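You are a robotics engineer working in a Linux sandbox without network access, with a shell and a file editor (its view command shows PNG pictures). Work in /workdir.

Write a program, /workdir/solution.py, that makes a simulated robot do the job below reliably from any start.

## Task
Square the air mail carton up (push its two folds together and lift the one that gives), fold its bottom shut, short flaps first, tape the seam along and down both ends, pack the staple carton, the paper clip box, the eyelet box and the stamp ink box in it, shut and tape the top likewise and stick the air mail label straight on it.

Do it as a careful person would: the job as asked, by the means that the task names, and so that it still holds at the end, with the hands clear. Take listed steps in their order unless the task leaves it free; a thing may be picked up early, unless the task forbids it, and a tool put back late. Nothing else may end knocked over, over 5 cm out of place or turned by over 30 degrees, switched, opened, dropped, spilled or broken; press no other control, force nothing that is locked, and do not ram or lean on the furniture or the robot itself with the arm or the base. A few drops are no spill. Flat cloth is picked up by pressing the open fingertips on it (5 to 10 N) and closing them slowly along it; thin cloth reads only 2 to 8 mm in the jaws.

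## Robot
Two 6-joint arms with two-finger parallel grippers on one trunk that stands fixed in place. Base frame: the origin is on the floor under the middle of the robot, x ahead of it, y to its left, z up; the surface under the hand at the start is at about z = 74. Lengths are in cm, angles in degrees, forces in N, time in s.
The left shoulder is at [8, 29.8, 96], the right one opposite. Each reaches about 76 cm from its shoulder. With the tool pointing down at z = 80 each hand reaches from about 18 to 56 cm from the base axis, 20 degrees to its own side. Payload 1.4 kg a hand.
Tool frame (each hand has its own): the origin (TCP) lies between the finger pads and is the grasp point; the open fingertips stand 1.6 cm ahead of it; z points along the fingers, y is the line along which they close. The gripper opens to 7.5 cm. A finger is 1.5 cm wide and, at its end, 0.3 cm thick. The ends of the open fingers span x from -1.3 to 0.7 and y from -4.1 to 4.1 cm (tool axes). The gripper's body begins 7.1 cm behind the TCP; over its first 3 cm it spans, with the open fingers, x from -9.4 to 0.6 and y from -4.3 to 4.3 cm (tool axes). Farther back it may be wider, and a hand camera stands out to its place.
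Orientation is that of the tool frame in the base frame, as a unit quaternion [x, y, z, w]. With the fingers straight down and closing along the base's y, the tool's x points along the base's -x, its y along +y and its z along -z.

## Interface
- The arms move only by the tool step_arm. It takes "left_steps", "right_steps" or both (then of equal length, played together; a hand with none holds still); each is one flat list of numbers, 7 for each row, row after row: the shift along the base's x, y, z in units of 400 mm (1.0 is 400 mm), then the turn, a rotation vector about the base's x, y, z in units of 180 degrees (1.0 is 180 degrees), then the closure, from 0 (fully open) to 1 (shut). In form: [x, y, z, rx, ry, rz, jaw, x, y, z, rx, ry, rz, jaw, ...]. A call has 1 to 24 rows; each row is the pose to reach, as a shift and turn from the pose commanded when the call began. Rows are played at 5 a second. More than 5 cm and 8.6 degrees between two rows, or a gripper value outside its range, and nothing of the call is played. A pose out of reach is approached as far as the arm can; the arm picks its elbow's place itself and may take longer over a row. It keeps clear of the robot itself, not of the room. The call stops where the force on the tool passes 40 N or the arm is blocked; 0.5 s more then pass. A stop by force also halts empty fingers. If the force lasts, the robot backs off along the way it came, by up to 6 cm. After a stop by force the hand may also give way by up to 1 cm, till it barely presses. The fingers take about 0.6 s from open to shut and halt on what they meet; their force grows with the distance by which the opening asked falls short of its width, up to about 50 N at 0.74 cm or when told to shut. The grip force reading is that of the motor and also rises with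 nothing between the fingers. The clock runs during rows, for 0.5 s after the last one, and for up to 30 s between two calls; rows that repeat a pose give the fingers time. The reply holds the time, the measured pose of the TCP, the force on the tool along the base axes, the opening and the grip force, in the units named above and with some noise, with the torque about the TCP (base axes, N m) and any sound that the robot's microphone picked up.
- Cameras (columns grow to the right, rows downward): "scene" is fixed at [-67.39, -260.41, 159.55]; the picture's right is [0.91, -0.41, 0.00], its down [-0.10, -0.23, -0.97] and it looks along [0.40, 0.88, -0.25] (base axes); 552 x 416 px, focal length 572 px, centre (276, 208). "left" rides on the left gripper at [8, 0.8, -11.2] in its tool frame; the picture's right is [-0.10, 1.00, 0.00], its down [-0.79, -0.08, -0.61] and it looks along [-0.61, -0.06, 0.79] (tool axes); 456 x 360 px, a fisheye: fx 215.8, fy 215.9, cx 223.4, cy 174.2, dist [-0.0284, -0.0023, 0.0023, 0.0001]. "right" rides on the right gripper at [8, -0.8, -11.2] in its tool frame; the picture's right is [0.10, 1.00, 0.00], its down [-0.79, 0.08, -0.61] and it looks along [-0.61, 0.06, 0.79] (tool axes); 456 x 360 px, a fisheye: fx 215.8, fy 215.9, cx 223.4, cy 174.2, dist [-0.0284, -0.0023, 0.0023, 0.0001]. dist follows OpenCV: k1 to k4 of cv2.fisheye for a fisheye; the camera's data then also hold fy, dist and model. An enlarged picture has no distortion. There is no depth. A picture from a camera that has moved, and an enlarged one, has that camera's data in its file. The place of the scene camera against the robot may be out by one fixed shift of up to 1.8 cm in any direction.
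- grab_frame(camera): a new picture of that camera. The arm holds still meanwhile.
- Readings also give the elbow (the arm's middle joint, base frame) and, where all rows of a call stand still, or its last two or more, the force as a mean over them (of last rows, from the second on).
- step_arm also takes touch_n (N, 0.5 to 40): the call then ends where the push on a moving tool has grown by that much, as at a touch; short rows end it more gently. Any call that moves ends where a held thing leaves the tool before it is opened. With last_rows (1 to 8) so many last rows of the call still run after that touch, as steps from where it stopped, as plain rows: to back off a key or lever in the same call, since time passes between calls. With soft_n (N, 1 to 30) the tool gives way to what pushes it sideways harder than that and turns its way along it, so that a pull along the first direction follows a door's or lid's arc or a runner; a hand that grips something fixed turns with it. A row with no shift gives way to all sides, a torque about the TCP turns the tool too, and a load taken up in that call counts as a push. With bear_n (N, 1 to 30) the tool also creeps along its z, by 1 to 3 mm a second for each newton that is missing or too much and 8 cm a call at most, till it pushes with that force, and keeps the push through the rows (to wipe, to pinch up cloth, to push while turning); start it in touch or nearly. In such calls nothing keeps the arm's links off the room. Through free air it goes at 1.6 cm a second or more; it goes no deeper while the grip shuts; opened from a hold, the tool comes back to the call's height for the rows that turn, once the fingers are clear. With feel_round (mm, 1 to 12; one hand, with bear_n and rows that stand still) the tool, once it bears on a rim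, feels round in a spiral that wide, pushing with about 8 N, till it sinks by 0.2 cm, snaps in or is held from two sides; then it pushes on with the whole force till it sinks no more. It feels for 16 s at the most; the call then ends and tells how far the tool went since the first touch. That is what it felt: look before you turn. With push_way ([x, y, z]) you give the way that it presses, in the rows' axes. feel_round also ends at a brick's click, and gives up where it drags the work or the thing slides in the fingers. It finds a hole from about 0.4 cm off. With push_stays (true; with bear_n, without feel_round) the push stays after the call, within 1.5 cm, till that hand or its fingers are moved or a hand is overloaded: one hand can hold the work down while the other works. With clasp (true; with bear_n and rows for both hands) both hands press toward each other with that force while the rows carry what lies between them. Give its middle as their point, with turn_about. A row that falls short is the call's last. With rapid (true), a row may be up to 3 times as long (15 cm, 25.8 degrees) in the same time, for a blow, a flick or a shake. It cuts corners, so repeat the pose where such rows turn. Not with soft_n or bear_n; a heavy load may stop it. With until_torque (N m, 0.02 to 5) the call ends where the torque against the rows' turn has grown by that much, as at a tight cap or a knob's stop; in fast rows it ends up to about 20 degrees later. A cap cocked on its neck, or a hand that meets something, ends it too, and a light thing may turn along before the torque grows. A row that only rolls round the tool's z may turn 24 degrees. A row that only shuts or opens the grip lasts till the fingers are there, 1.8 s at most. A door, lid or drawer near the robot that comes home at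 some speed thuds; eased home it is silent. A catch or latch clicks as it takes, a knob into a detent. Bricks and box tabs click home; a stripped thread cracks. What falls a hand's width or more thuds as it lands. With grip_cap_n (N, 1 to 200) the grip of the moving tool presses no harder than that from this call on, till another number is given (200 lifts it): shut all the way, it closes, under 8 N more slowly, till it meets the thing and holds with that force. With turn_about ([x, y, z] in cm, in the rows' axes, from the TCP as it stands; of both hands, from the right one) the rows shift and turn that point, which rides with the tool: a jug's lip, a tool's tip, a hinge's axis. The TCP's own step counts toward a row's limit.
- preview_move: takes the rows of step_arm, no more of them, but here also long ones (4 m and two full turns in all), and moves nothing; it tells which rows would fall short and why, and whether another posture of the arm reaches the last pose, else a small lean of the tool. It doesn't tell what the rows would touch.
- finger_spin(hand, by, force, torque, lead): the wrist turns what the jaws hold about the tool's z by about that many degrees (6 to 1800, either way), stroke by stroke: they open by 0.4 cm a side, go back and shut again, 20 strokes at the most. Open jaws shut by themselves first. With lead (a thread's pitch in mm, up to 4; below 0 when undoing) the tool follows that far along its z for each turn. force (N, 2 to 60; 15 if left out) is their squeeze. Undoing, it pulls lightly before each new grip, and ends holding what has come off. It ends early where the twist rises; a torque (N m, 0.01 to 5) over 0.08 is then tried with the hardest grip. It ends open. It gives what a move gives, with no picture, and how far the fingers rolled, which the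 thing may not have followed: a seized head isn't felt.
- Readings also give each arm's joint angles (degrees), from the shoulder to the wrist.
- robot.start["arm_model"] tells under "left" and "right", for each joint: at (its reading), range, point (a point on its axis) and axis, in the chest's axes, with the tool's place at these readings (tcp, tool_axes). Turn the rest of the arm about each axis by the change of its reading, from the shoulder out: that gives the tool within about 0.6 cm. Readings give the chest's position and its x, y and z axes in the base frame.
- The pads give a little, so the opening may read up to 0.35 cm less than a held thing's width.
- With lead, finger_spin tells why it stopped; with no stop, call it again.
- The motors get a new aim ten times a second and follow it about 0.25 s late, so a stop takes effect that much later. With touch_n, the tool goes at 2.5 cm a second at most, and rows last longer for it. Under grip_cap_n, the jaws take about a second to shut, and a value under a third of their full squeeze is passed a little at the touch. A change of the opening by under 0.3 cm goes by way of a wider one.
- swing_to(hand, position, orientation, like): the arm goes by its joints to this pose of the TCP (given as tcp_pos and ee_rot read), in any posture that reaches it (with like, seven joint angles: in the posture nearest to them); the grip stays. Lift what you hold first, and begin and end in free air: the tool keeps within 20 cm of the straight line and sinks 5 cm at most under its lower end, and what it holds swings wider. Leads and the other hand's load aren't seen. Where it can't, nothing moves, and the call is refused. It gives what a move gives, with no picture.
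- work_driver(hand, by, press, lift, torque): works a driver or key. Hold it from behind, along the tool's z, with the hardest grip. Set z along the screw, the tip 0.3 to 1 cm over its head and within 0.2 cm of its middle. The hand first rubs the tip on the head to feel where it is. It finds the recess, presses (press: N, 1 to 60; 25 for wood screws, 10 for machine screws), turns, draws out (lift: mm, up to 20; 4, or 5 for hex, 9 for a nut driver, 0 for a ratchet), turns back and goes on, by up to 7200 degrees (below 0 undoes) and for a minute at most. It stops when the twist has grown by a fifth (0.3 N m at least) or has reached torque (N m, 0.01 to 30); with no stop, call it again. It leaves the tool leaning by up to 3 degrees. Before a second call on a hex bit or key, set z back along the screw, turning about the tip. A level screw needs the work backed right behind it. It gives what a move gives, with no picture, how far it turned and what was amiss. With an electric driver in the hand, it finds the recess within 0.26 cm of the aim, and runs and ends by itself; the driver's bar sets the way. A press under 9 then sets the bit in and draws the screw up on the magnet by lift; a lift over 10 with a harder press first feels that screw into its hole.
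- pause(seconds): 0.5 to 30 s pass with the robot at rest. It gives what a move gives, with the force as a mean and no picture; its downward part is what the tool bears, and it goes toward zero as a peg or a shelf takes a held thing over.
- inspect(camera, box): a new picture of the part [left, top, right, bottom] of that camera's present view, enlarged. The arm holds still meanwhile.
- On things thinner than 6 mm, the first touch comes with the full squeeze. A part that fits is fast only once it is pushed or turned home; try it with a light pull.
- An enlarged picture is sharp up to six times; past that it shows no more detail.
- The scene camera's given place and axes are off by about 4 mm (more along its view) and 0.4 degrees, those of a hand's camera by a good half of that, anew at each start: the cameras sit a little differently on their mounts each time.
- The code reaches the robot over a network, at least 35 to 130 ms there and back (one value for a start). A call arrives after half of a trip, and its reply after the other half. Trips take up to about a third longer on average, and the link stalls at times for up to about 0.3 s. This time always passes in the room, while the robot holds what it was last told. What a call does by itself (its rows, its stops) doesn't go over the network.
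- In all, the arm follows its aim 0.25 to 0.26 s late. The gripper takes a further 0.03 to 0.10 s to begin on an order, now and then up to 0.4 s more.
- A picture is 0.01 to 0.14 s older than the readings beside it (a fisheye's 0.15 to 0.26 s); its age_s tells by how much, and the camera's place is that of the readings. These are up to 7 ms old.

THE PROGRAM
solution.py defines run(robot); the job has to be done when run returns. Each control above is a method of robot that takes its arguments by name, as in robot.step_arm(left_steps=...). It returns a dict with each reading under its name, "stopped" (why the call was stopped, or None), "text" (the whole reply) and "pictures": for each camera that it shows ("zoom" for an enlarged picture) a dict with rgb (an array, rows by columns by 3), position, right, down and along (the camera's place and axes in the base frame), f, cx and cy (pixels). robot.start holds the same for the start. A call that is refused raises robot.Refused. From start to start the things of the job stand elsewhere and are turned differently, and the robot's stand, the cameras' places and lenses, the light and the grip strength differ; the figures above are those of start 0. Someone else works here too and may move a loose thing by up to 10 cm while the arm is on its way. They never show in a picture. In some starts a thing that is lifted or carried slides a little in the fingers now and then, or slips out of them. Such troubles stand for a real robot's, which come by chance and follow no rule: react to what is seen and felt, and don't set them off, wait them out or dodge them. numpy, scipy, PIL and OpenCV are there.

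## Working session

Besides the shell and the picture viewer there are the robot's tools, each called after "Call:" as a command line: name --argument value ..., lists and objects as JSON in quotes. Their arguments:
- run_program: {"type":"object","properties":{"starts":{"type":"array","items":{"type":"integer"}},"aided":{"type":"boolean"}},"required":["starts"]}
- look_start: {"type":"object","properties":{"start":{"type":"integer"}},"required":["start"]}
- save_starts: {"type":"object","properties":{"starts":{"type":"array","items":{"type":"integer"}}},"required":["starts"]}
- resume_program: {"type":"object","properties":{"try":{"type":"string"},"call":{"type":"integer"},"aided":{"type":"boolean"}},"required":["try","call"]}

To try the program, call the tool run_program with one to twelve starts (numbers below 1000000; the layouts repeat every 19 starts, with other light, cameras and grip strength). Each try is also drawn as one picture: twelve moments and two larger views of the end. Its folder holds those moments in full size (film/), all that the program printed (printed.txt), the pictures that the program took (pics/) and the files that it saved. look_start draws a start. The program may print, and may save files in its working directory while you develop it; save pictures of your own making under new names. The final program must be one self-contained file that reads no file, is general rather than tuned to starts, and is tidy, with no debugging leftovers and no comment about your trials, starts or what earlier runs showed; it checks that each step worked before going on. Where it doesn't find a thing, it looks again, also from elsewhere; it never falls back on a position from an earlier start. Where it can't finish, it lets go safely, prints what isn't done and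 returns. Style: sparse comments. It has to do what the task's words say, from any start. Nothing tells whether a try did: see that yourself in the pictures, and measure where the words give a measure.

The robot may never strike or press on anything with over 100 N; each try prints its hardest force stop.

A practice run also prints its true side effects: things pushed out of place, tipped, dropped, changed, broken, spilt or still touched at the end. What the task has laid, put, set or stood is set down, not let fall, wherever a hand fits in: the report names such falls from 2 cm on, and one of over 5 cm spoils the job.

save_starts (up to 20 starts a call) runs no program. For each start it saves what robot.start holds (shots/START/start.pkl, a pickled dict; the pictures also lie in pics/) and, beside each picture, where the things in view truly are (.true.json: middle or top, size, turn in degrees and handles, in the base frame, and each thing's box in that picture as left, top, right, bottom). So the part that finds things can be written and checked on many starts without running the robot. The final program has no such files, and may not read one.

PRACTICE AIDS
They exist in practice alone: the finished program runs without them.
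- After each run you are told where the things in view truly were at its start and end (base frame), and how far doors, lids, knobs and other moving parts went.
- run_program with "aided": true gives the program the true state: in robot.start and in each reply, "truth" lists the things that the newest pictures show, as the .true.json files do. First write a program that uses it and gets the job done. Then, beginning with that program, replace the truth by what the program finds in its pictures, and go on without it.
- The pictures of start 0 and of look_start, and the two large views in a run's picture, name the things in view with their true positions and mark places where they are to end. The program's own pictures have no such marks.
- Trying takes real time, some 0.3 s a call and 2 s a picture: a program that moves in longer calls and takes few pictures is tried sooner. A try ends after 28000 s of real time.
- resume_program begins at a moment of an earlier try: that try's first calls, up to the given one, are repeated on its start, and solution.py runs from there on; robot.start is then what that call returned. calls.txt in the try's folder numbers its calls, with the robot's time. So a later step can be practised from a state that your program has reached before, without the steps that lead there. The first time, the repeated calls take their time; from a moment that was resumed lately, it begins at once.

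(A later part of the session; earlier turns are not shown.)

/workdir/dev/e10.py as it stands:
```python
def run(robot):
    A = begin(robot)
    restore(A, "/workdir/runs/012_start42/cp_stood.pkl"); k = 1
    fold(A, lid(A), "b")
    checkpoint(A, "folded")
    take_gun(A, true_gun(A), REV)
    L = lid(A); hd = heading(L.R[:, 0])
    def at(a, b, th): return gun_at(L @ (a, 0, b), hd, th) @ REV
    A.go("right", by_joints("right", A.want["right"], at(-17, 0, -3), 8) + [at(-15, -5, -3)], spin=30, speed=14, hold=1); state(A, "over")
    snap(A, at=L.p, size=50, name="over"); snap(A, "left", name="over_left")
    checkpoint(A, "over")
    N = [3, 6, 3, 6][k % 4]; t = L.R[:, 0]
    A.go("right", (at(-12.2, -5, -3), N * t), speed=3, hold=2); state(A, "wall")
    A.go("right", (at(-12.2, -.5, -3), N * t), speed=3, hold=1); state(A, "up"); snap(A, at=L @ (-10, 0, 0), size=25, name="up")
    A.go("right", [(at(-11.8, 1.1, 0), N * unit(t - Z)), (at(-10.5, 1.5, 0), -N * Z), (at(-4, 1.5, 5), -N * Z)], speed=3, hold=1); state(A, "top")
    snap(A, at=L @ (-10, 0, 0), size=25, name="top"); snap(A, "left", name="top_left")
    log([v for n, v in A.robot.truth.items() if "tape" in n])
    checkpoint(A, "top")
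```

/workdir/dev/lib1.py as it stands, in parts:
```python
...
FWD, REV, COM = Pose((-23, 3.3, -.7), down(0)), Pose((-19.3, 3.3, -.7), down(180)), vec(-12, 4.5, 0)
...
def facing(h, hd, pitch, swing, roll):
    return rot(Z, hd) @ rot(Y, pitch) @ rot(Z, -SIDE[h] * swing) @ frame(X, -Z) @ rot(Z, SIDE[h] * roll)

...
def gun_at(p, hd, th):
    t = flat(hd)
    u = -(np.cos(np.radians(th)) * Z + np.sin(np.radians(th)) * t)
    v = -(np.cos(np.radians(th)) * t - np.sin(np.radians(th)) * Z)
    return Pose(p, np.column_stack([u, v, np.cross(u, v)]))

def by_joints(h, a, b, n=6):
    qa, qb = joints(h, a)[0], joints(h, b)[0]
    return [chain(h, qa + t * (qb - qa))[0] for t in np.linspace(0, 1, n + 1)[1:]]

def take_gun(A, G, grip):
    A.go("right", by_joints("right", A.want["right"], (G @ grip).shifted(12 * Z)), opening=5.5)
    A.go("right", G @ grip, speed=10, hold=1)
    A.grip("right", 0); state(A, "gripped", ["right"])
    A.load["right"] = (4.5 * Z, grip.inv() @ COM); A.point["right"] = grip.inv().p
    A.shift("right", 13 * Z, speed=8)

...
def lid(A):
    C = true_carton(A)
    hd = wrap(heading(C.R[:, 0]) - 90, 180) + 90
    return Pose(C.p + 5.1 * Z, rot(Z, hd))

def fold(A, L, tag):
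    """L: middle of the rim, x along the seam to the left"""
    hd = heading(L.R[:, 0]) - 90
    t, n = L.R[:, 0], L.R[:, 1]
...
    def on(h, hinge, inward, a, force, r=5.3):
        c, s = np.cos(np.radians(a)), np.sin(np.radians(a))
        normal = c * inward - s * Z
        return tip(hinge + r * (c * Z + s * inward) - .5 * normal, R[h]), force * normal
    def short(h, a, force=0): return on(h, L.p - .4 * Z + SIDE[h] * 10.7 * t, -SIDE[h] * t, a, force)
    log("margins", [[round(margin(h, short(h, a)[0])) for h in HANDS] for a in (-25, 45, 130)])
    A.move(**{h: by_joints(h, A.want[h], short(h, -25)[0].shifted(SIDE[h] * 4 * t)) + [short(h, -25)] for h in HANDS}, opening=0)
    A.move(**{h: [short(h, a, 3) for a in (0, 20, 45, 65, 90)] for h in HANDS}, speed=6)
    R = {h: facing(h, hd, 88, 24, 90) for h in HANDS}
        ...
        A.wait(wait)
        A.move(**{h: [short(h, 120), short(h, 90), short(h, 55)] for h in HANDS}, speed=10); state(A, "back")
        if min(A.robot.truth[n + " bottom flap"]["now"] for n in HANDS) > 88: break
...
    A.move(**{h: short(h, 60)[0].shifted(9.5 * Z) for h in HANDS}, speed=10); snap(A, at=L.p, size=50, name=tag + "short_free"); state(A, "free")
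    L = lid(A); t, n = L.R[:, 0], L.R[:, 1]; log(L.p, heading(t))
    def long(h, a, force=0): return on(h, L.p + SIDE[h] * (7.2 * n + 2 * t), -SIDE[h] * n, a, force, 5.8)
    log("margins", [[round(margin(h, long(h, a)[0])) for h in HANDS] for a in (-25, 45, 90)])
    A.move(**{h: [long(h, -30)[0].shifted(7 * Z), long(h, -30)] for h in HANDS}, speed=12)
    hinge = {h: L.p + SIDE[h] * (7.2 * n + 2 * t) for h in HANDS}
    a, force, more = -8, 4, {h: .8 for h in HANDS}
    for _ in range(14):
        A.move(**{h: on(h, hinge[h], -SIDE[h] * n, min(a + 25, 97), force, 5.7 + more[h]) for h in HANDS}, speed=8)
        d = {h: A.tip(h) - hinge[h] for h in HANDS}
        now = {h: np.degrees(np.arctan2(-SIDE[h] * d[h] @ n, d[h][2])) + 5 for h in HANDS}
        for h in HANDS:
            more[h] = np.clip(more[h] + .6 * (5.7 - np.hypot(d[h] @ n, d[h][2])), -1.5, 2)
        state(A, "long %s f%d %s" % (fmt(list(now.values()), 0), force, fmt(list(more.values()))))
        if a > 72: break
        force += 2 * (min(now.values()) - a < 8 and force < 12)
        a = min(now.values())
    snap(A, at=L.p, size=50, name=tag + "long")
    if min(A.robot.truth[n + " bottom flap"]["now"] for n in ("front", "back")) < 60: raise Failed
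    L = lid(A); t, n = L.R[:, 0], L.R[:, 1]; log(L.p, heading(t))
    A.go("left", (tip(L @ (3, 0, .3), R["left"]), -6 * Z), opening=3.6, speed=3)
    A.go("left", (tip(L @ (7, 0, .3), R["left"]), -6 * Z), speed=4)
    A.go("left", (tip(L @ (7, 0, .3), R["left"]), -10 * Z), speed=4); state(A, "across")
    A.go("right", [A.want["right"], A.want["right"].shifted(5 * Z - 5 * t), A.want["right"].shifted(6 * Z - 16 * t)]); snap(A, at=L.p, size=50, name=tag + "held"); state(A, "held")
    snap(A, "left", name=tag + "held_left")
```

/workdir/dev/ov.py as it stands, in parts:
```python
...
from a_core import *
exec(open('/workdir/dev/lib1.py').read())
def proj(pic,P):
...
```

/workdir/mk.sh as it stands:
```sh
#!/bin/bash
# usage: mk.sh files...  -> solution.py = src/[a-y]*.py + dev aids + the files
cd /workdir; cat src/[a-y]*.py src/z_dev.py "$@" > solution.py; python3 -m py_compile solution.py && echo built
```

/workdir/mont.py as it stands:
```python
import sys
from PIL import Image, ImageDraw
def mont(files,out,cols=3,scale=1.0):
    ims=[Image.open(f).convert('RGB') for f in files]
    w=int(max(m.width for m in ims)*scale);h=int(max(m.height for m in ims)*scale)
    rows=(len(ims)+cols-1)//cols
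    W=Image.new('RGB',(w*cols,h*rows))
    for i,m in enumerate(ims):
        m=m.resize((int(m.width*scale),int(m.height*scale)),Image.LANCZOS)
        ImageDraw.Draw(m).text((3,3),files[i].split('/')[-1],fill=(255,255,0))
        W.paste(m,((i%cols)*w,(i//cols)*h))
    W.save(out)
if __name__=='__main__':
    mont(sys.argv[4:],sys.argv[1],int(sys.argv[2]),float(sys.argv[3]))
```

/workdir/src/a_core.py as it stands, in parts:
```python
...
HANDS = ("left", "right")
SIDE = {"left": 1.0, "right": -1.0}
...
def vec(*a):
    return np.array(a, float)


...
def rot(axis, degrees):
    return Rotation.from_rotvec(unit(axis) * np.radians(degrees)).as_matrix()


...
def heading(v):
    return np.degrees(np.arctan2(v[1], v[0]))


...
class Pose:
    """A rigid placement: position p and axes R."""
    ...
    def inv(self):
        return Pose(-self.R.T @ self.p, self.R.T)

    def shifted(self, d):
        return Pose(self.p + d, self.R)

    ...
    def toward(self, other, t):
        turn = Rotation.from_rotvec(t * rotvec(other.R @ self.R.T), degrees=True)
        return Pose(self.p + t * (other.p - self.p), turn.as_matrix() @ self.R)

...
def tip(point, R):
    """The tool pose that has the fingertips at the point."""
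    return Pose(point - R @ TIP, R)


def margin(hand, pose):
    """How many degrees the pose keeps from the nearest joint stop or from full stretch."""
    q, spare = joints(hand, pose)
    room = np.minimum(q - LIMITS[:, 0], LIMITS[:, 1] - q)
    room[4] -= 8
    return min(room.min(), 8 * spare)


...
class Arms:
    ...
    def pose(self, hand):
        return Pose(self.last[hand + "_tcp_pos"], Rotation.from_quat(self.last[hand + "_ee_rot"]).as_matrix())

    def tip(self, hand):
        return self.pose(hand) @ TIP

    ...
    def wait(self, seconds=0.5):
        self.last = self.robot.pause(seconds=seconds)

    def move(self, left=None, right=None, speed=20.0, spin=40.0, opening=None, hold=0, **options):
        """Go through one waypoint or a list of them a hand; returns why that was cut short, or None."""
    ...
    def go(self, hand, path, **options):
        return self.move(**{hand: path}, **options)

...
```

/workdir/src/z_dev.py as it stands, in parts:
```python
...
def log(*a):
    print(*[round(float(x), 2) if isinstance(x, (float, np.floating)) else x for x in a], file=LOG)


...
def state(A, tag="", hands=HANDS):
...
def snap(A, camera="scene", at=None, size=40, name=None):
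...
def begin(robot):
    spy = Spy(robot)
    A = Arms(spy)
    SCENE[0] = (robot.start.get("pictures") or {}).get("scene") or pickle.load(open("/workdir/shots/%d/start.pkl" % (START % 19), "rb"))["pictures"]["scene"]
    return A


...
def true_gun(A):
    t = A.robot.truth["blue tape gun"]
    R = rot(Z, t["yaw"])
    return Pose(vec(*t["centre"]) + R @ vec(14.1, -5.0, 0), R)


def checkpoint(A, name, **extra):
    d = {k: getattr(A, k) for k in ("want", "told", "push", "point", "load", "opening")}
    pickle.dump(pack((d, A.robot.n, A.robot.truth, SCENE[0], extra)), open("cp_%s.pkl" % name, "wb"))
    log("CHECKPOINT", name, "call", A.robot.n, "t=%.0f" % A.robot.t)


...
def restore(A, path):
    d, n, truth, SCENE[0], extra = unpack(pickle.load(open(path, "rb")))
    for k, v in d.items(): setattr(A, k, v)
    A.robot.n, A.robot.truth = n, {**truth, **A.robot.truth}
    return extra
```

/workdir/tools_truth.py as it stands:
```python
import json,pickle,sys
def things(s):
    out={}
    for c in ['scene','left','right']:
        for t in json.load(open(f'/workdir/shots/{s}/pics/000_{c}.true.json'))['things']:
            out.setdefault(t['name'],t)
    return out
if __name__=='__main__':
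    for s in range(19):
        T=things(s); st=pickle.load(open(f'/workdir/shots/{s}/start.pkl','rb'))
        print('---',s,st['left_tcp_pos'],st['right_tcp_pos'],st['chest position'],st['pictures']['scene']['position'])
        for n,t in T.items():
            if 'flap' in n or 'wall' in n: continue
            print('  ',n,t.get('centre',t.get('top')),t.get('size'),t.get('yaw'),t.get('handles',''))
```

```bash
cd /workdir; cut -c1-200 runs/018_start42/log.txt | tail -n +7;  python3 mont.py pics/m.png 4 0.7 runs/018_start42/s_0*.png
```

```text
[49] long (18 21) f4 (1.4 1.1) | l (36.9 -0.8 95.8) e(-0.3 1.0 -1.7) r(3 2 1) F(-7 4 0) w0.0 | r (48.8 -7.1 96.2) e(-0.0 -1.2 -1.4) F(6 -2 1) w0.0  bb=11 fb=8 lb=96 lw=93 rb=92
[50] long (34 29) f4 (2.0 1.7) | l (37.8 -1.0 94.7) e(-2.5 0.8 -1.9) r(3 6 -0) F(-8 3 2) w0.0 | r (48.4 -7.9 95.5) e(2.3 -1.9 -1.0) r(-3 -2 -3) F(8 -4 1) w0.0  bb=19 fb=11 lb=96 lw=89 rb=92
[51] long (44 32) f4 (2.0 2.0) | l (37.8 -0.8 93.6) e(-3.8 1.0 -2.4) r(4 9 -1) F(-11 4 4) w0.0 | r (48.1 -8.1 95.3) e(3.4 -2.1 -0.6) r(-4 -5 -4) F(10 -4 3) w0.0  bb=23 fb=10 lb=96 lw=88 rb=92
[52] long (52 44) f6 (2.0 2.0) | l (37.9 -0.6 93.1) e(-4.0 1.2 -2.6) r(4 10 -1) F(-8 2 6) w0.0 | r (47.2 -8.0 94.9) e(3.0 -2.0 -0.8) r(-4 -4 -3) F(9 -3 4) w0.0  bb=34 fb=11 lb=96 lw=87 rb=92
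[53] long (73 46) f6 (2.0 2.0) | l (37.9 -0.6 92.0) e(-4.7 1.3 -2.3) r(4 11 -1) F(-11 4 8) w0.0 | r (47.2 -8.0 94.7) e(3.8 -2.0 0.3) r(-4 -7 -4) F(7 -5 6) w0.0  bb=39 bt=3 fb=13 lb=96 lw=87 rb=92
[54] long (83 53) f8 (2.0 2.0) | l (38.0 -0.5 91.6) e(-4.8 1.3 -2.4) r(5 11 -1) F(-10 3 9) w0.0 | r (46.9 -7.9 94.3) e(3.5 -1.9 0.2) r(-4 -7 -4) F(8 -4 7) w0.0  bb=48 bt=4 fb=14 lb=96 lw=87 rb=92
[55] long (90 77) f10 (2.0 2.0) | l (38.3 -0.6 91.4) e(-4.7 1.2 -1.7) r(5 10 -1) F(-10 2 14) w0.0 | r (45.7 -7.5 92.7) e(2.7 -1.5 -0.5) r(-4 -5 -3) F(8 -0 4) w0.0  bb=82 bt=6 fb=13 ft=-5 lb=96 lw=87 r
[56] long (98 89) f10 (2.0 2.0) | l (39.8 -1.4 91.0) e(-3.6 0.4 0.3) r(3 7 -2) F(-9 3 22) w0.0 | r (45.5 -7.7 91.7) e(2.7 -1.7 1.0) r(-4 -6 -4) F(1 -5 14) w0.0  bb=90 bt=20 fb=8 ft=-19 lb=96 lw=87 rb=
```

View /workdir/pics/m.png

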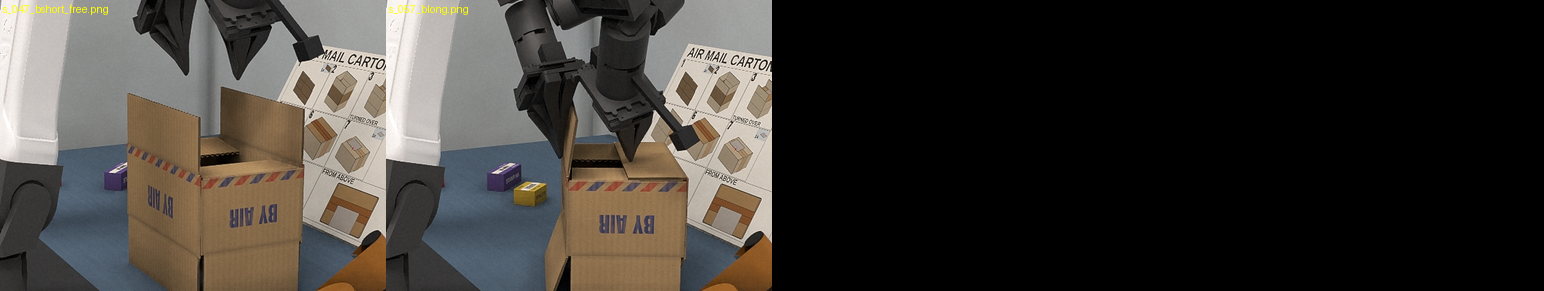

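```bash
cd /workdir; python3 - <<'EOF'
s=open('dev/lib1.py').read()
i=s.index('    hinge = {h: L.p + SIDE'); j=s.index('    snap(A, at=L.p, size=50, name=tag + "long")')
s=s[:i]+'''    for arc in (((-5, 3), (8, 7), (20, 9)), ((35, 9),), ((50, 9),), ((70, 8),), ((92, 7),)):
        A.move(**{h: [long(h, a, f) for a, f in arc] for h in HANDS}, speed=5, hold=1); state(A, "long %d" % arc[-1][0])
'''+s[j:]
s=s.replace('(7.2 * n + 2 * t), -SIDE[h] * n, a, force, 5.8)','(7.2 * n + .3 * t) + .6 * Z, -SIDE[h] * n, a, force, 6.0)')
s=s.replace('''    R = {h: facing(h, hd, 78, 42, 90) for h in HANDS}
    A.move(**{h: short(h, 60)''','''    R = {h: facing(h, hd, 84, 50, 90) for h in HANDS}
    A.move(**{h: short(h, 60)''').replace('long(h, -30)[0].shifted(7 * Z)','long(h, -30)[0].shifted(6 * Z)')
open('dev/lib1.py','w').write(s)
EOF
./mk.sh dev/lib1.py dev/e10.py
```

```text
built
```

Call:
resume_program --try "012_start42" --call 39 --aided true

```text
start 42: the program ran to its end; ended at 151 s after 36 calls; force stops 0; side effects: air carton back bottom is still touched; air carton front bottom is still touched; ac gun is still touched; picture: runs/019_start42/film.png
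truly, at the start (base frame, cm): staple carton middle [28.8, 49.4, 75.5], turned -51.0 degrees; air mail carton inside top [35.5, 17.0, 81.3], turned -90.0 degrees; paper clip box middle [38.0, 52.9, 75.2], turned 113.0 degrees; eyelet box middle [51.8, 34.5, 75.4], turned 41.0 degrees; stamp ink box middle [52.1, 46.6, 75.7], turned -137.0 degrees; air mail label middle [53.5, -35.0, 81.5], turned -90.0 degrees; air mail carton back bottom flap middle [31.4, 3.0, 75.1], turned to 0.0 degrees (shut 90.0, open 0.0); air mail carton right bottom flap middle [31.8, -0.5, 74.4], turned to -0.0 degrees (shut 90.0, open 0.0); air mail carton back wall middle [40.0, 3.0, 75.1], turned to 178.0 degrees (shut 90.0, open 0.0); air mail carton left bottom flap middle [31.8, 20.5, 74.8], turned to 0.0 degrees (shut 90.0, open 0.0); air mail carton right wall middle [40.0, -0.5, 74.4], turned to 2.0 degrees (shut 90.0, open 0.0); air mail carton left wall middle [40.0, 20.5, 74.8], turned to 2.0 degrees (shut 90.0, open 0.0); air mail carton front bottom flap middle [31.4, 17.0, 74.2], turned to 0.0 degrees (shut 90.0, open 0.0); air mail carton left top flap middle [48.2, 20.5, 74.8], turned to 0.0 degrees (shut 90.0, open 0.0); air mail carton back top flap middle [48.6, 3.0, 75.1], turned to 0.0 degrees (shut 90.0, open 0.0); blue tape gun middle [39.9, -21.6, 76.9], turned 10.0 degrees
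truly, at the end (base frame, cm): air mail carton middle [36.0, -0.7, 86.1], turned -106.0 degrees; paper clip box middle [38.0, 52.9, 75.2], turned 113.0 degrees; eyelet box middle [51.8, 34.5, 75.4], turned 41.0 degrees; stamp ink box middle [52.1, 46.6, 75.7], turned -137.0 degrees; air mail label middle [53.5, -35.0, 81.5], turned -90.0 degrees; air mail carton left bottom flap middle [44.7, 3.9, 90.4], turned to 95.9 degrees (shut 90.0, open 0.0); blue tape gun middle [39.8, -14.5, 103.6], turned -149.0 degrees; air mail carton back bottom flap middle [46.2, -4.3, 91.7], turned to 82.5 degrees (shut 90.0, open 0.0); air mail carton front bottom flap middle [39.4, -1.7, 91.2], turned to 90.5 degrees (shut 90.0, open 0.0); air mail carton left wall middle [45.8, 7.3, 86.1], turned to 87.5 degrees (shut 90.0, open 0.0); air mail carton back wall middle [49.6, -5.2, 86.1], turned to 92.5 degrees (shut 90.0, open 0.0); air mail carton right bottom flap middle [41.0, -9.8, 90.7], turned to 91.7 degrees (shut 90.0, open 0.0); air mail carton left top flap middle [45.8, 7.3, 77.9], turned to -0.0 degrees (shut 90.0, open 0.0); air mail carton back top flap middle [49.6, -5.2, 77.5], turned to 1.3 degrees (shut 90.0, open 0.0); air mail carton right wall middle [39.9, -13.2, 86.1], turned to 87.5 degrees (shut 90.0, open 0.0); air mail carton front top flap middle [36.0, -0.7, 77.5], turned to 0.5 degrees (shut 90.0, open 0.0)
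truly, parts that move: air mail carton back bottom flap turns from 90 (shut) to 0 (open) degrees: 0 at the start, 0 to 90.4 on the way, 82.5 at the end; air mail carton right bottom flap turns from 90 (shut) to 0 (open) degrees: -0 at the start, -0 to 151.4 on the way, 91.7 at the end; air mail carton back wall turns from 90 (shut) to 0 (open) degrees: 178 at the start, 92 to 178 on the way, 92.5 at the end; air mail carton left bottom flap turns from 90 (shut) to 0 (open) degrees: 0 at the start, 0 to 158.3 on the way, 95.9 at the end; air mail carton right wall turns from 90 (shut) to 0 (open) degrees: 2 at the start, 2 to 88 on the way, 87.5 at the end; air mail carton left wall turns from 90 (shut) to 0 (open) degrees: 2 at the start, 2 to 88 on the way, 87.5 at the end; air mail carton front bottom flap turns from 90 (shut) to 0 (open) degrees: 0 at the start, -0.1 to 90.5 on the way, 90.5 at the end; air mail carton left top flap turns from 90 (shut) to 0 (open) degrees: 0 at the start, 0 to 0 on the way, -0 at the end
```

```bash
cd /workdir; cut -c1-200 runs/019_start42/log.txt | tail -n +6;  python3 mont.py pics/m.png 4 0.7 runs/019_start42/s_0*.png
```

```text
margins [[48, 24], [44, 36], [43, 36]]
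[49] long 20 | l (38.2 -3.3 96.8) e(0.7 0.3 -0.8) F(-9 1 3) w0.0 | r (48.7 -4.9 96.5) e(0.1 -0.7 -1.1) F(9 -2 2) w0.0  bb=18 fb=29 lb=96 lw=88 rb=92
[50] long 35 | l (40.0 -3.0 96.0) e(1.1 0.6 -1.0) F(-6 0 3) w0.0 | r (47.1 -4.8 96.0) e(-0.1 -0.5 -1.0) F(8 -1 5) w0.0  bb=32 fb=55 ft=4 lb=96 lw=87 rb=92
[51] long 50 | l (40.7 -3.2 94.1) e(0.5 0.4 -1.9) F(-5 -1 4) w0.0 | r (45.1 -4.6 94.5) e(-0.8 -0.3 -1.5) r(-2 4 0) F(6 -1 6) w0.0  bb=63 fb=76 ft=5 lb=96 lw=87 rb=92
[52] long 70 | l (40.9 -3.3 92.7) e(-0.4 0.3 -1.6) F(-5 -0 6) w0.0 | r (44.2 -4.7 92.4) e(-0.5 -0.5 -1.8) r(-2 5 -1) F(5 0 7) w0.0  bb=88 fb=90 ft=4 lb=96 lw=87 rb=92
[53] long 92 | l (41.2 -4.3 92.7) e(-0.6 -0.7 0.6) F(-3 -0 10) w0.0 | r (45.7 -4.4 92.3) e(1.4 -0.2 0.2) F(4 -1 8) w0.0  bb=90 fb=90 lb=96 lw=87 rb=92
[42.75 -4.05 91.2 ] 76.1
[57] across | l (45.2 1.3 92.7) e(0.8 -1.4 1.1) r(-3 -2 -1) F(-0 -2 15) w3.6 | r (45.5 -4.0 92.3) e(1.2 0.2 0.2) F(2 1 8) w0.0  bb=90 bt=3 fb=90 lb=96 lw=88 rb=92
[59] held | l (45.2 1.4 92.7) e(0.8 -1.3 1.1) r(-3 -2 -1) F(1 -0 14) w3.6 | r (40.6 -19.5 96.9) e(0.3 0.3 -1.2) F(-1 0 -0) w0.0  bb=84 bt=3 fb=90 lb=96 lw=88 rb=92
CHECKPOINT folded call 60 t=119
[64] gripped | r (33.9 -44.8 76.8) e(0.2 0.2 0.3) F(-2 0 4) w3.5  bb=84 fb=90 lb=96 lw=88 rb=92
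[67] over | l (45.3 1.5 92.7) e(0.9 -1.2 1.1) r(-3 -2 -1) F(1 -1 13) w3.6 | r (41.0 -23.2 106.2) e(0.4 0.1 0.7) F(-0 -1 -4) w2.2  bb=83 fb=90 lb=96 lw=88 rb=92
CHECKPOINT over call 69 t=141
[70] wall | l (45.3 1.5 92.7) e(0.9 -1.2 1.1) r(-3 -2 -1) F(0 -0 13) w3.6 | r (41.5 -19.8 105.5) e(0.2 0.8 0.0) r(2 -1 3) F(-3 -6 -5) w2.2  bb=83 fb=90 lb=96 lw=88 rb=92
[71] up | l (45.4 1.4 92.7) e(1.0 -1.3 1.2) r(-3 -2 -1) F(1 -1 15) w3.6 | r (41.8 -19.6 109.4) e(0.5 1.0 -0.6) r(2 -1 3) F(-2 -4 -6) w2.2  bb=82 fb=90 lb=96 lw=88 rb=92
[73] top | l (45.4 1.5 92.7) e(0.9 -1.2 1.1) r(-3 -2 -1) F(1 0 14) w3.6 | r (43.4 -12.0 107.7) e(-0.5 -2.0 -4.6) r(-13 9 -1) F(-1 -4 -4) w2.2  bb=82 fb=90 lb=96 lw=88 rb=92
[{'name': 'blue tape gun', 'centre': [39.8, -14.5, 103.6], 'size': [30.7, 12.5, 5.8], 'yaw': -149.0, 'tilt': 73, 'foot_top_z': [86.9, 120.3], 'handles': [[43.8, -10.7, 111.4]]}]
CHECKPOINT top call 75 t=151
```

View /workdir/pics/m.png

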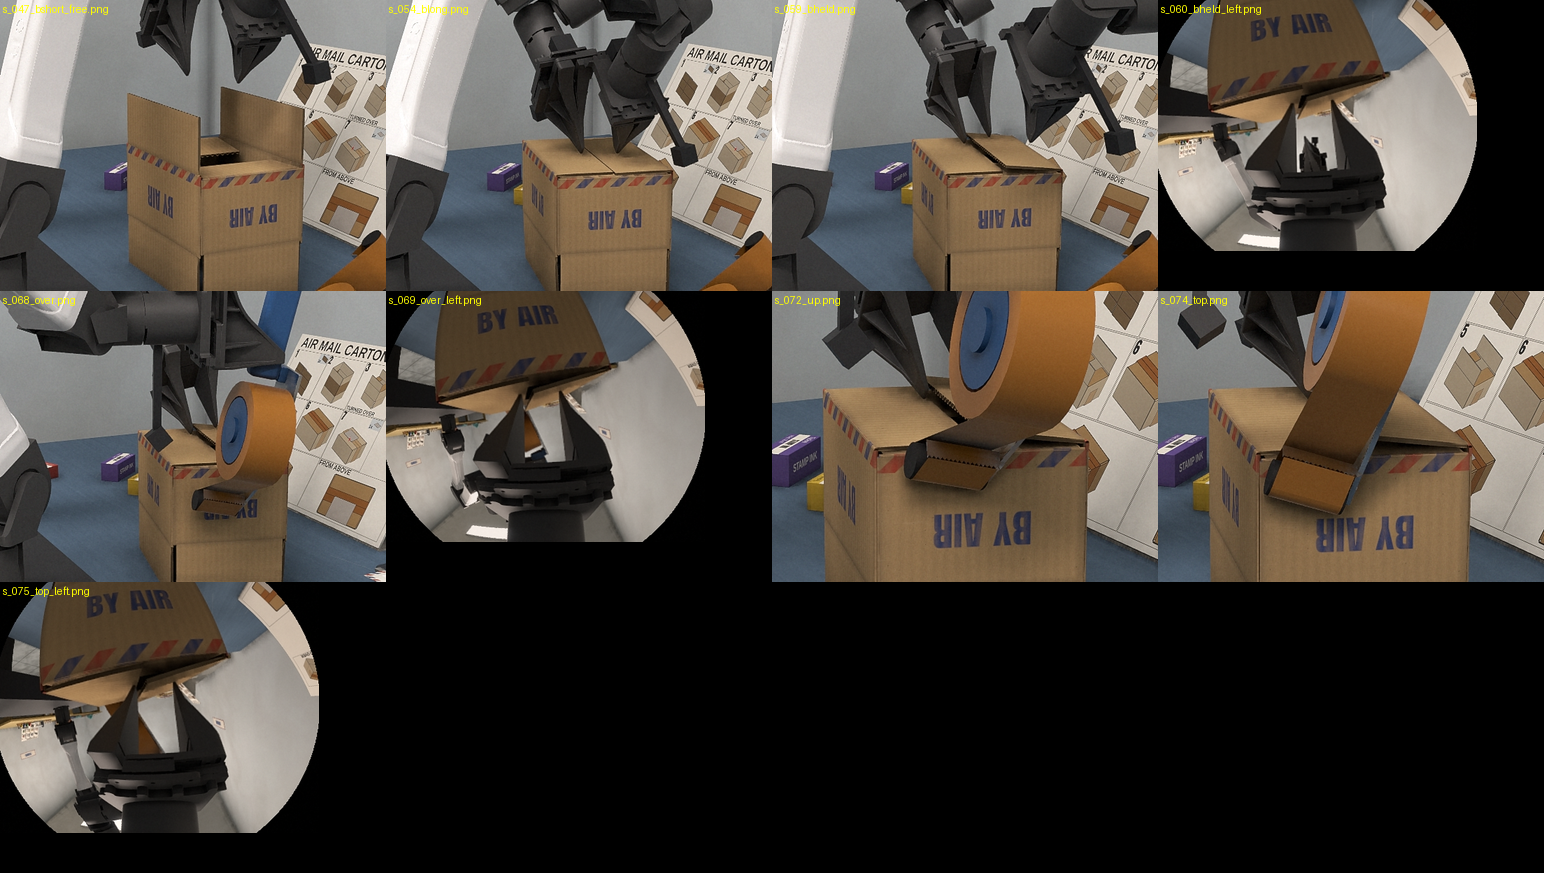

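```bash
cd /workdir
python3 - <<'EOF'
s=open('dev/lib1.py').read()
i=s.index('def fold(')
s=s[:i]+'''def fold(A, L, goal, tag):
    """L: middle of the rim, x along the seam to the left"""
    def on(h, L, hinge, inward, a, force, r, swing, pitch=86):
        c, s = np.cos(np.radians(a)), np.sin(np.radians(a))
        normal = c * (L.R @ inward) - s * Z
        return tip(L @ (hinge + r * (c * Z + s * inward)) - .5 * normal, facing(h, heading(L.R[:, 0]) - 90, pitch, swing, 90)), force * normal
    def short(h, L, a, force=0, swing=24): return on(h, L, vec(SIDE[h] * 10.7, 0, -.4), -SIDE[h] * X, a, force, 5.3, swing)
    def long(h, L, a, force=0, off=0): return on(h, L, vec(SIDE[h] * off, SIDE[h] * 7.2, .6), -SIDE[h] * Y, a, force, 6.0, 50)
    A.move(**{h: by_joints(h, A.want[h], short(h, L, -25, 0, 42)[0].shifted(SIDE[h] * 4 * L.R[:, 0])) + [short(h, L, -25, 0, 42)] for h in HANDS}, opening=0)
    A.move(**{h: [short(h, L, a, 3, 42) for a in (0, 20, 45, 65, 90)] + [short(h, L, a, 3) for a in (105, 125, 146)] for h in HANDS}, speed=7); state(A, "short")
    A.move(**{h: [short(h, L.toward(goal, k), 146, 3) for k in (.33, .67, 1)] for h in HANDS}, speed=4, spin=10)
    L = goal
    A.wait(8)
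    A.move(**{h: [short(h, L, 120), short(h, L, 90), short(h, L, 55), short(h, L, 60, 0, 50)[0].shifted(9.5 * Z)] for h in HANDS}, speed=10)
    snap(A, at=L.p, size=50); state(A, "free")
    L = lid(A); log(L.p, heading(L.R[:, 0]))
    A.move(**{h: [long(h, L, -30)[0].shifted(6 * Z), long(h, L, -30, 0, -1.5)] for h in HANDS}, speed=12)
    for arc in (((-5, 3, -1.6), (8, 7, -1.3), (20, 9, -.3)), ((35, 8, .3), (50, 7, .4)), ((70, 6, .4), (88, 6, .4))):
        A.move(**{h: [long(h, L, *k) for k in arc] for h in HANDS}, speed=5, hold=1); state(A, "long %d" % arc[-1][0])
    snap(A, at=L.p, size=50, name=tag + "long")
    if min(A.robot.truth[n + " bottom flap"]["now"] for n in ("front", "back")) < 60: raise Failed
    L = lid(A); t = L.R[:, 0]; log(L.p, heading(t))
    R = facing("left", heading(t) - 90, 91, 42, 90)
    A.go("left", (tip(L @ (3, 0, 1), R), -6 * Z), opening=3.2, speed=3)
    A.go("left", (tip(L @ (7, 0, 1), R), -6 * Z), speed=4)
    A.go("left", (tip(L @ (7, 0, 1), R), -11 * Z), speed=4); state(A, "across")
    A.go("right", [A.want["right"], A.want["right"].shifted(5 * Z - 5 * t), A.want["right"].shifted(6 * Z - 16 * t)]); snap(A, at=L.p, size=50, name=tag + "held"); state(A, "held")

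def held_gun(A, grip):
    """True hand-in-gun pose from the truth's centre, handle point and tilt."""
    t = A.robot.truth["blue tape gun"]
    G0 = A.pose("right") @ grip.inv()
    def G(x): return Pose(G0.p + x[:3], Rotation.from_rotvec(x[3:], degrees=True).as_matrix() @ G0.R)
    def res(x):
        g = G(x)
        return np.r_[g @ (-14.1, 5, 0) - t["centre"], g @ (-23.5, 3.3, 0) - t["handles"][0], .17 * (np.degrees(np.arccos(g.R[2, 2])) - t["tilt"]), .01 * x[3:]]
    x = least_squares(res, np.zeros(6)).x
    log("gun off", x[:3], x[3:])
    return G(x).inv() @ A.pose("right")
'''
s=s.replace('''A.grip("right", 0); state(A, "gripped", ["right"])''','''A.grip("right", 0); state(A, "gripped", ["right"]); A.wait(1); state(A, "gripped", ["right"])''')
open('dev/lib1.py','w').write(s)
open('dev/e10.py','w').write('''def run(robot):
    A = begin(robot)
    restore(A, "/workdir/runs/012_start42/cp_stood.pkl")
    fold(A, lid(A), Pose((42, -3, 91.2), rot(Z, 112)), "b")
    checkpoint(A, "folded")
    log(A.robot.truth["blue tape gun"])
    take_gun(A, true_gun(A), REV)
    L = lid(A); hd = heading(L.R[:, 0]); t = L.R[:, 0]; grip = REV
    def at(a, b, th): return gun_at(L @ (a, 0, b), hd, th) @ grip
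    log([round(margin("right", at(*k))) for k in ((-15, -5, -3), (-12, 1.5, 0), (12, 1.5, 45), (12.3, -5, 45))])
    A.go("right", by_joints("right", A.want["right"], at(-18, 0, 0), 8) + [at(-15.5, -5, 0)], spin=30, speed=14, hold=1); state(A, "over")
    snap(A, at=L.p + 8 * Z, size=60, name="over")
    grip = held_gun(A, grip); A.point["right"] = grip.inv().p
    checkpoint(A, "over", grip=grip)
    N = 5
    A.go("right", (at(-12.2, -5, 0), N * t), speed=3, hold=2); state(A, "wall"); snap(A, at=L @ (-10, 0, 0), size=25, name="wall")
    A.go("right", (at(-12.2, -1, 0), N * t), speed=3, hold=1); state(A, "up"); snap(A, at=L @ (-10, 0, 0), size=25, name="up")
    A.go("right", [(at(-12.2, 1.3, 0), 2 * t), at(-11.2, 2.4, 0), (at(-9.5, 1.7, 0), -N * Z), (at(-4, 1.7, 5), -N * Z)], speed=3, hold=1); state(A, "top")
    snap(A, at=L @ (-10, 0, 0), size=25, name="top"); snap(A, "left", name="top_left")
    log([v for n, v in A.robot.truth.items() if "tape" in n])
    checkpoint(A, "top", grip=grip)
''')
EOF
./mk.sh dev/lib1.py dev/e10.py; python3 -c "
from tools_truth import things
print(things(6)['blue tape gun'] if 'blue tape gun' in things(6) else things(0)['blue tape gun'])"
```

```text
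built
{'name': 'blue tape gun', 'centre': [50.5, -36.3, 76.9], 'size': [30.7, 12.5, 5.8], 'yaw': 1.0, 'tilt': 0, 'foot_top_z': [74.0, 79.8], 'handles': [[41.1, -38.1, 76.9]], 'box': [283, 232, 346, 252]}
```

Call:
resume_program --try "012_start42" --call 39 --aided true

```text
start 42: the program crashed; ended at 109 s after 12 calls; force stops 0; side effects: air carton front bottom is still touched; picture: runs/020_start42/film.png
truly, at the start (base frame, cm): staple carton middle [28.8, 49.4, 75.5], turned -51.0 degrees; air mail carton inside top [35.5, 17.0, 81.3], turned -90.0 degrees; paper clip box middle [38.0, 52.9, 75.2], turned 113.0 degrees; eyelet box middle [51.8, 34.5, 75.4], turned 41.0 degrees; stamp ink box middle [52.1, 46.6, 75.7], turned -137.0 degrees; air mail label middle [53.5, -35.0, 81.5], turned -90.0 degrees; air mail carton back bottom flap middle [31.4, 3.0, 75.1], turned to 0.0 degrees (shut 90.0, open 0.0); air mail carton right bottom flap middle [31.8, -0.5, 74.4], turned to -0.0 degrees (shut 90.0, open 0.0); air mail carton back wall middle [40.0, 3.0, 75.1], turned to 178.0 degrees (shut 90.0, open 0.0); air mail carton left bottom flap middle [31.8, 20.5, 74.8], turned to 0.0 degrees (shut 90.0, open 0.0); air mail carton right wall middle [40.0, -0.5, 74.4], turned to 2.0 degrees (shut 90.0, open 0.0); air mail carton left wall middle [40.0, 20.5, 74.8], turned to 2.0 degrees (shut 90.0, open 0.0); air mail carton front bottom flap middle [31.4, 17.0, 74.2], turned to 0.0 degrees (shut 90.0, open 0.0); air mail carton left top flap middle [48.2, 20.5, 74.8], turned to 0.0 degrees (shut 90.0, open 0.0); air mail carton back top flap middle [48.6, 3.0, 75.1], turned to 0.0 degrees (shut 90.0, open 0.0); blue tape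 gun middle [39.9, -21.6, 76.9], turned 10.0 degrees
truly, at the end (base frame, cm): air mail carton middle [42.3, -1.2, 86.1], turned -108.0 degrees; staple carton middle [28.8, 49.4, 75.5], turned -51.0 degrees; air mail carton inside top [49.1, -3.5, 90.6], turned -108.0 degrees; eyelet box middle [51.8, 34.5, 75.4], turned 41.0 degrees; stamp ink box middle [52.1, 46.6, 75.7], turned -137.0 degrees; air mail label middle [53.5, -35.0, 81.5], turned -90.0 degrees; air mail carton front bottom flap middle [42.7, -1.3, 94.7], turned to 6.5 degrees (shut 90.0, open 0.0); air mail carton right bottom flap middle [46.9, -10.5, 90.7], turned to 92.5 degrees (shut 90.0, open 0.0); air mail carton left bottom flap middle [51.2, 3.1, 90.6], turned to 94.2 degrees (shut 90.0, open 0.0); air mail carton back bottom flap middle [54.4, -5.7, 94.4], turned to 25.1 degrees (shut 90.0, open 0.0); air mail carton right wall middle [45.7, -13.9, 86.1], turned to 87.9 degrees (shut 90.0, open 0.0); air mail carton left wall middle [52.4, 6.4, 86.1], turned to 87.9 degrees (shut 90.0, open 0.0); air mail carton back wall middle [55.8, -6.2, 86.1], turned to 92.1 degrees (shut 90.0, open 0.0); air mail carton front top flap middle [42.3, -1.2, 77.5], turned to 0.1 degrees (shut 90.0, open 0.0); air mail carton right top flap middle [45.7, -13.9, 77.9], turned to 0.0 degrees (shut 90.0, open 0.0); air mail carton left top flap middle [52.4, 6.4, 77.9], turned to -0.0 degrees (shut 90.0, open 0.0)
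truly, parts that move: air mail carton back bottom flap turns from 90 (shut) to 0 (open) degrees: 0 at the start, 0 to 36.5 on the way, 25.1 at the end; air mail carton right bottom flap turns from 90 (shut) to 0 (open) degrees: -0 at the start, -0 to 154.2 on the way, 92.5 at the end; air mail carton back wall turns from 90 (shut) to 0 (open) degrees: 178 at the start, 90.1 to 178 on the way, 92.1 at the end; air mail carton left bottom flap turns from 90 (shut) to 0 (open) degrees: 0 at the start, 0 to 158 on the way, 94.2 at the end; air mail carton right wall turns from 90 (shut) to 0 (open) degrees: 2 at the start, 2 to 89.9 on the way, 87.9 at the end; air mail carton left wall turns from 90 (shut) to 0 (open) degrees: 2 at the start, 2 to 89.9 on the way, 87.9 at the end; air mail carton front bottom flap turns from 90 (shut) to 0 (open) degrees: 0 at the start, 0 to 20 on the way, 6.5 at the end; air mail carton left top flap turns from 90 (shut) to 0 (open) degrees: 0 at the start, 0 to 0 on the way, -0 at the end
Traceback (most recent call last):
  File "solution.py", line 525, in run
    fold(A, lid(A), Pose((42, -3, 91.2), rot(Z, 112)), "b")
    ~~~~^^^^^^^^^^^^^^^^^^^^^^^^^^^^^^^^^^^^^^^^^^^^^^^^^^^
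  File "solution.py", line 503, in fold
    if min(A.robot.truth[n + " bottom flap"]["now"] for n in ("front", "back")) < 60: raise Failed
                                                                                      ^^^^^^^^^^^^
<run_path>.Failed
```

```bash
cd /workdir; cut -c1-200 runs/020_start42/log.txt;  python3 mont.py pics/m.png 4 0.7 runs/020_start42/s_0*.png
```

```text
[42] short | l (42.7 3.1 86.3) e(0.0 -0.3 -0.3) F(0 -3 5) w0.0 | r (43.3 -10.9 86.9) e(0.5 0.4 0.3) F(-0 2 3) w0.0  lb=158 lw=87 rb=150
[46] free | l (40.0 2.4 102.2) e(0.4 -0.5 -1.1) F(1 -0 1) w0.0 | r (44.8 -8.6 102.0) e(0.2 0.3 -1.3) r(-1 -4 -5) F(-2 -0 -2) w0.0  lb=102 lw=87 rb=102
[42.3 -2.7 91.2] 90.57
[48] long 20 | l (37.0 -3.5 96.9) e(0.3 -0.5 -0.7) F(-10 0 1) w0.0 | r (47.1 -1.8 96.4) e(-0.7 0.5 -1.2) r(-0 3 1) F(8 2 3) w0.0  bb=36 fb=20 lb=94 lw=90 rb=93
[49] long 50 | l (40.9 -0.8 93.4) e(1.5 1.4 -2.6) r(4 -1 3) F(-1 0 -0) w0.0 | r (41.8 -3.8 93.1) e(-3.2 -0.7 -2.8) r(-3 11 1) F(2 -0 2) w0.0  bb=25 fb=6 lb=94 lw=88 rb=92
[50] long 88 | l (41.9 -1.4 92.5) e(0.7 0.9 0.0) r(3 -2 2) F(-3 5 11) w0.0 | r (43.5 -3.7 93.7) e(0.0 -0.6 1.2) F(2 -3 15) w0.0  bb=25 fb=6 lb=94 lw=88 rb=92
```

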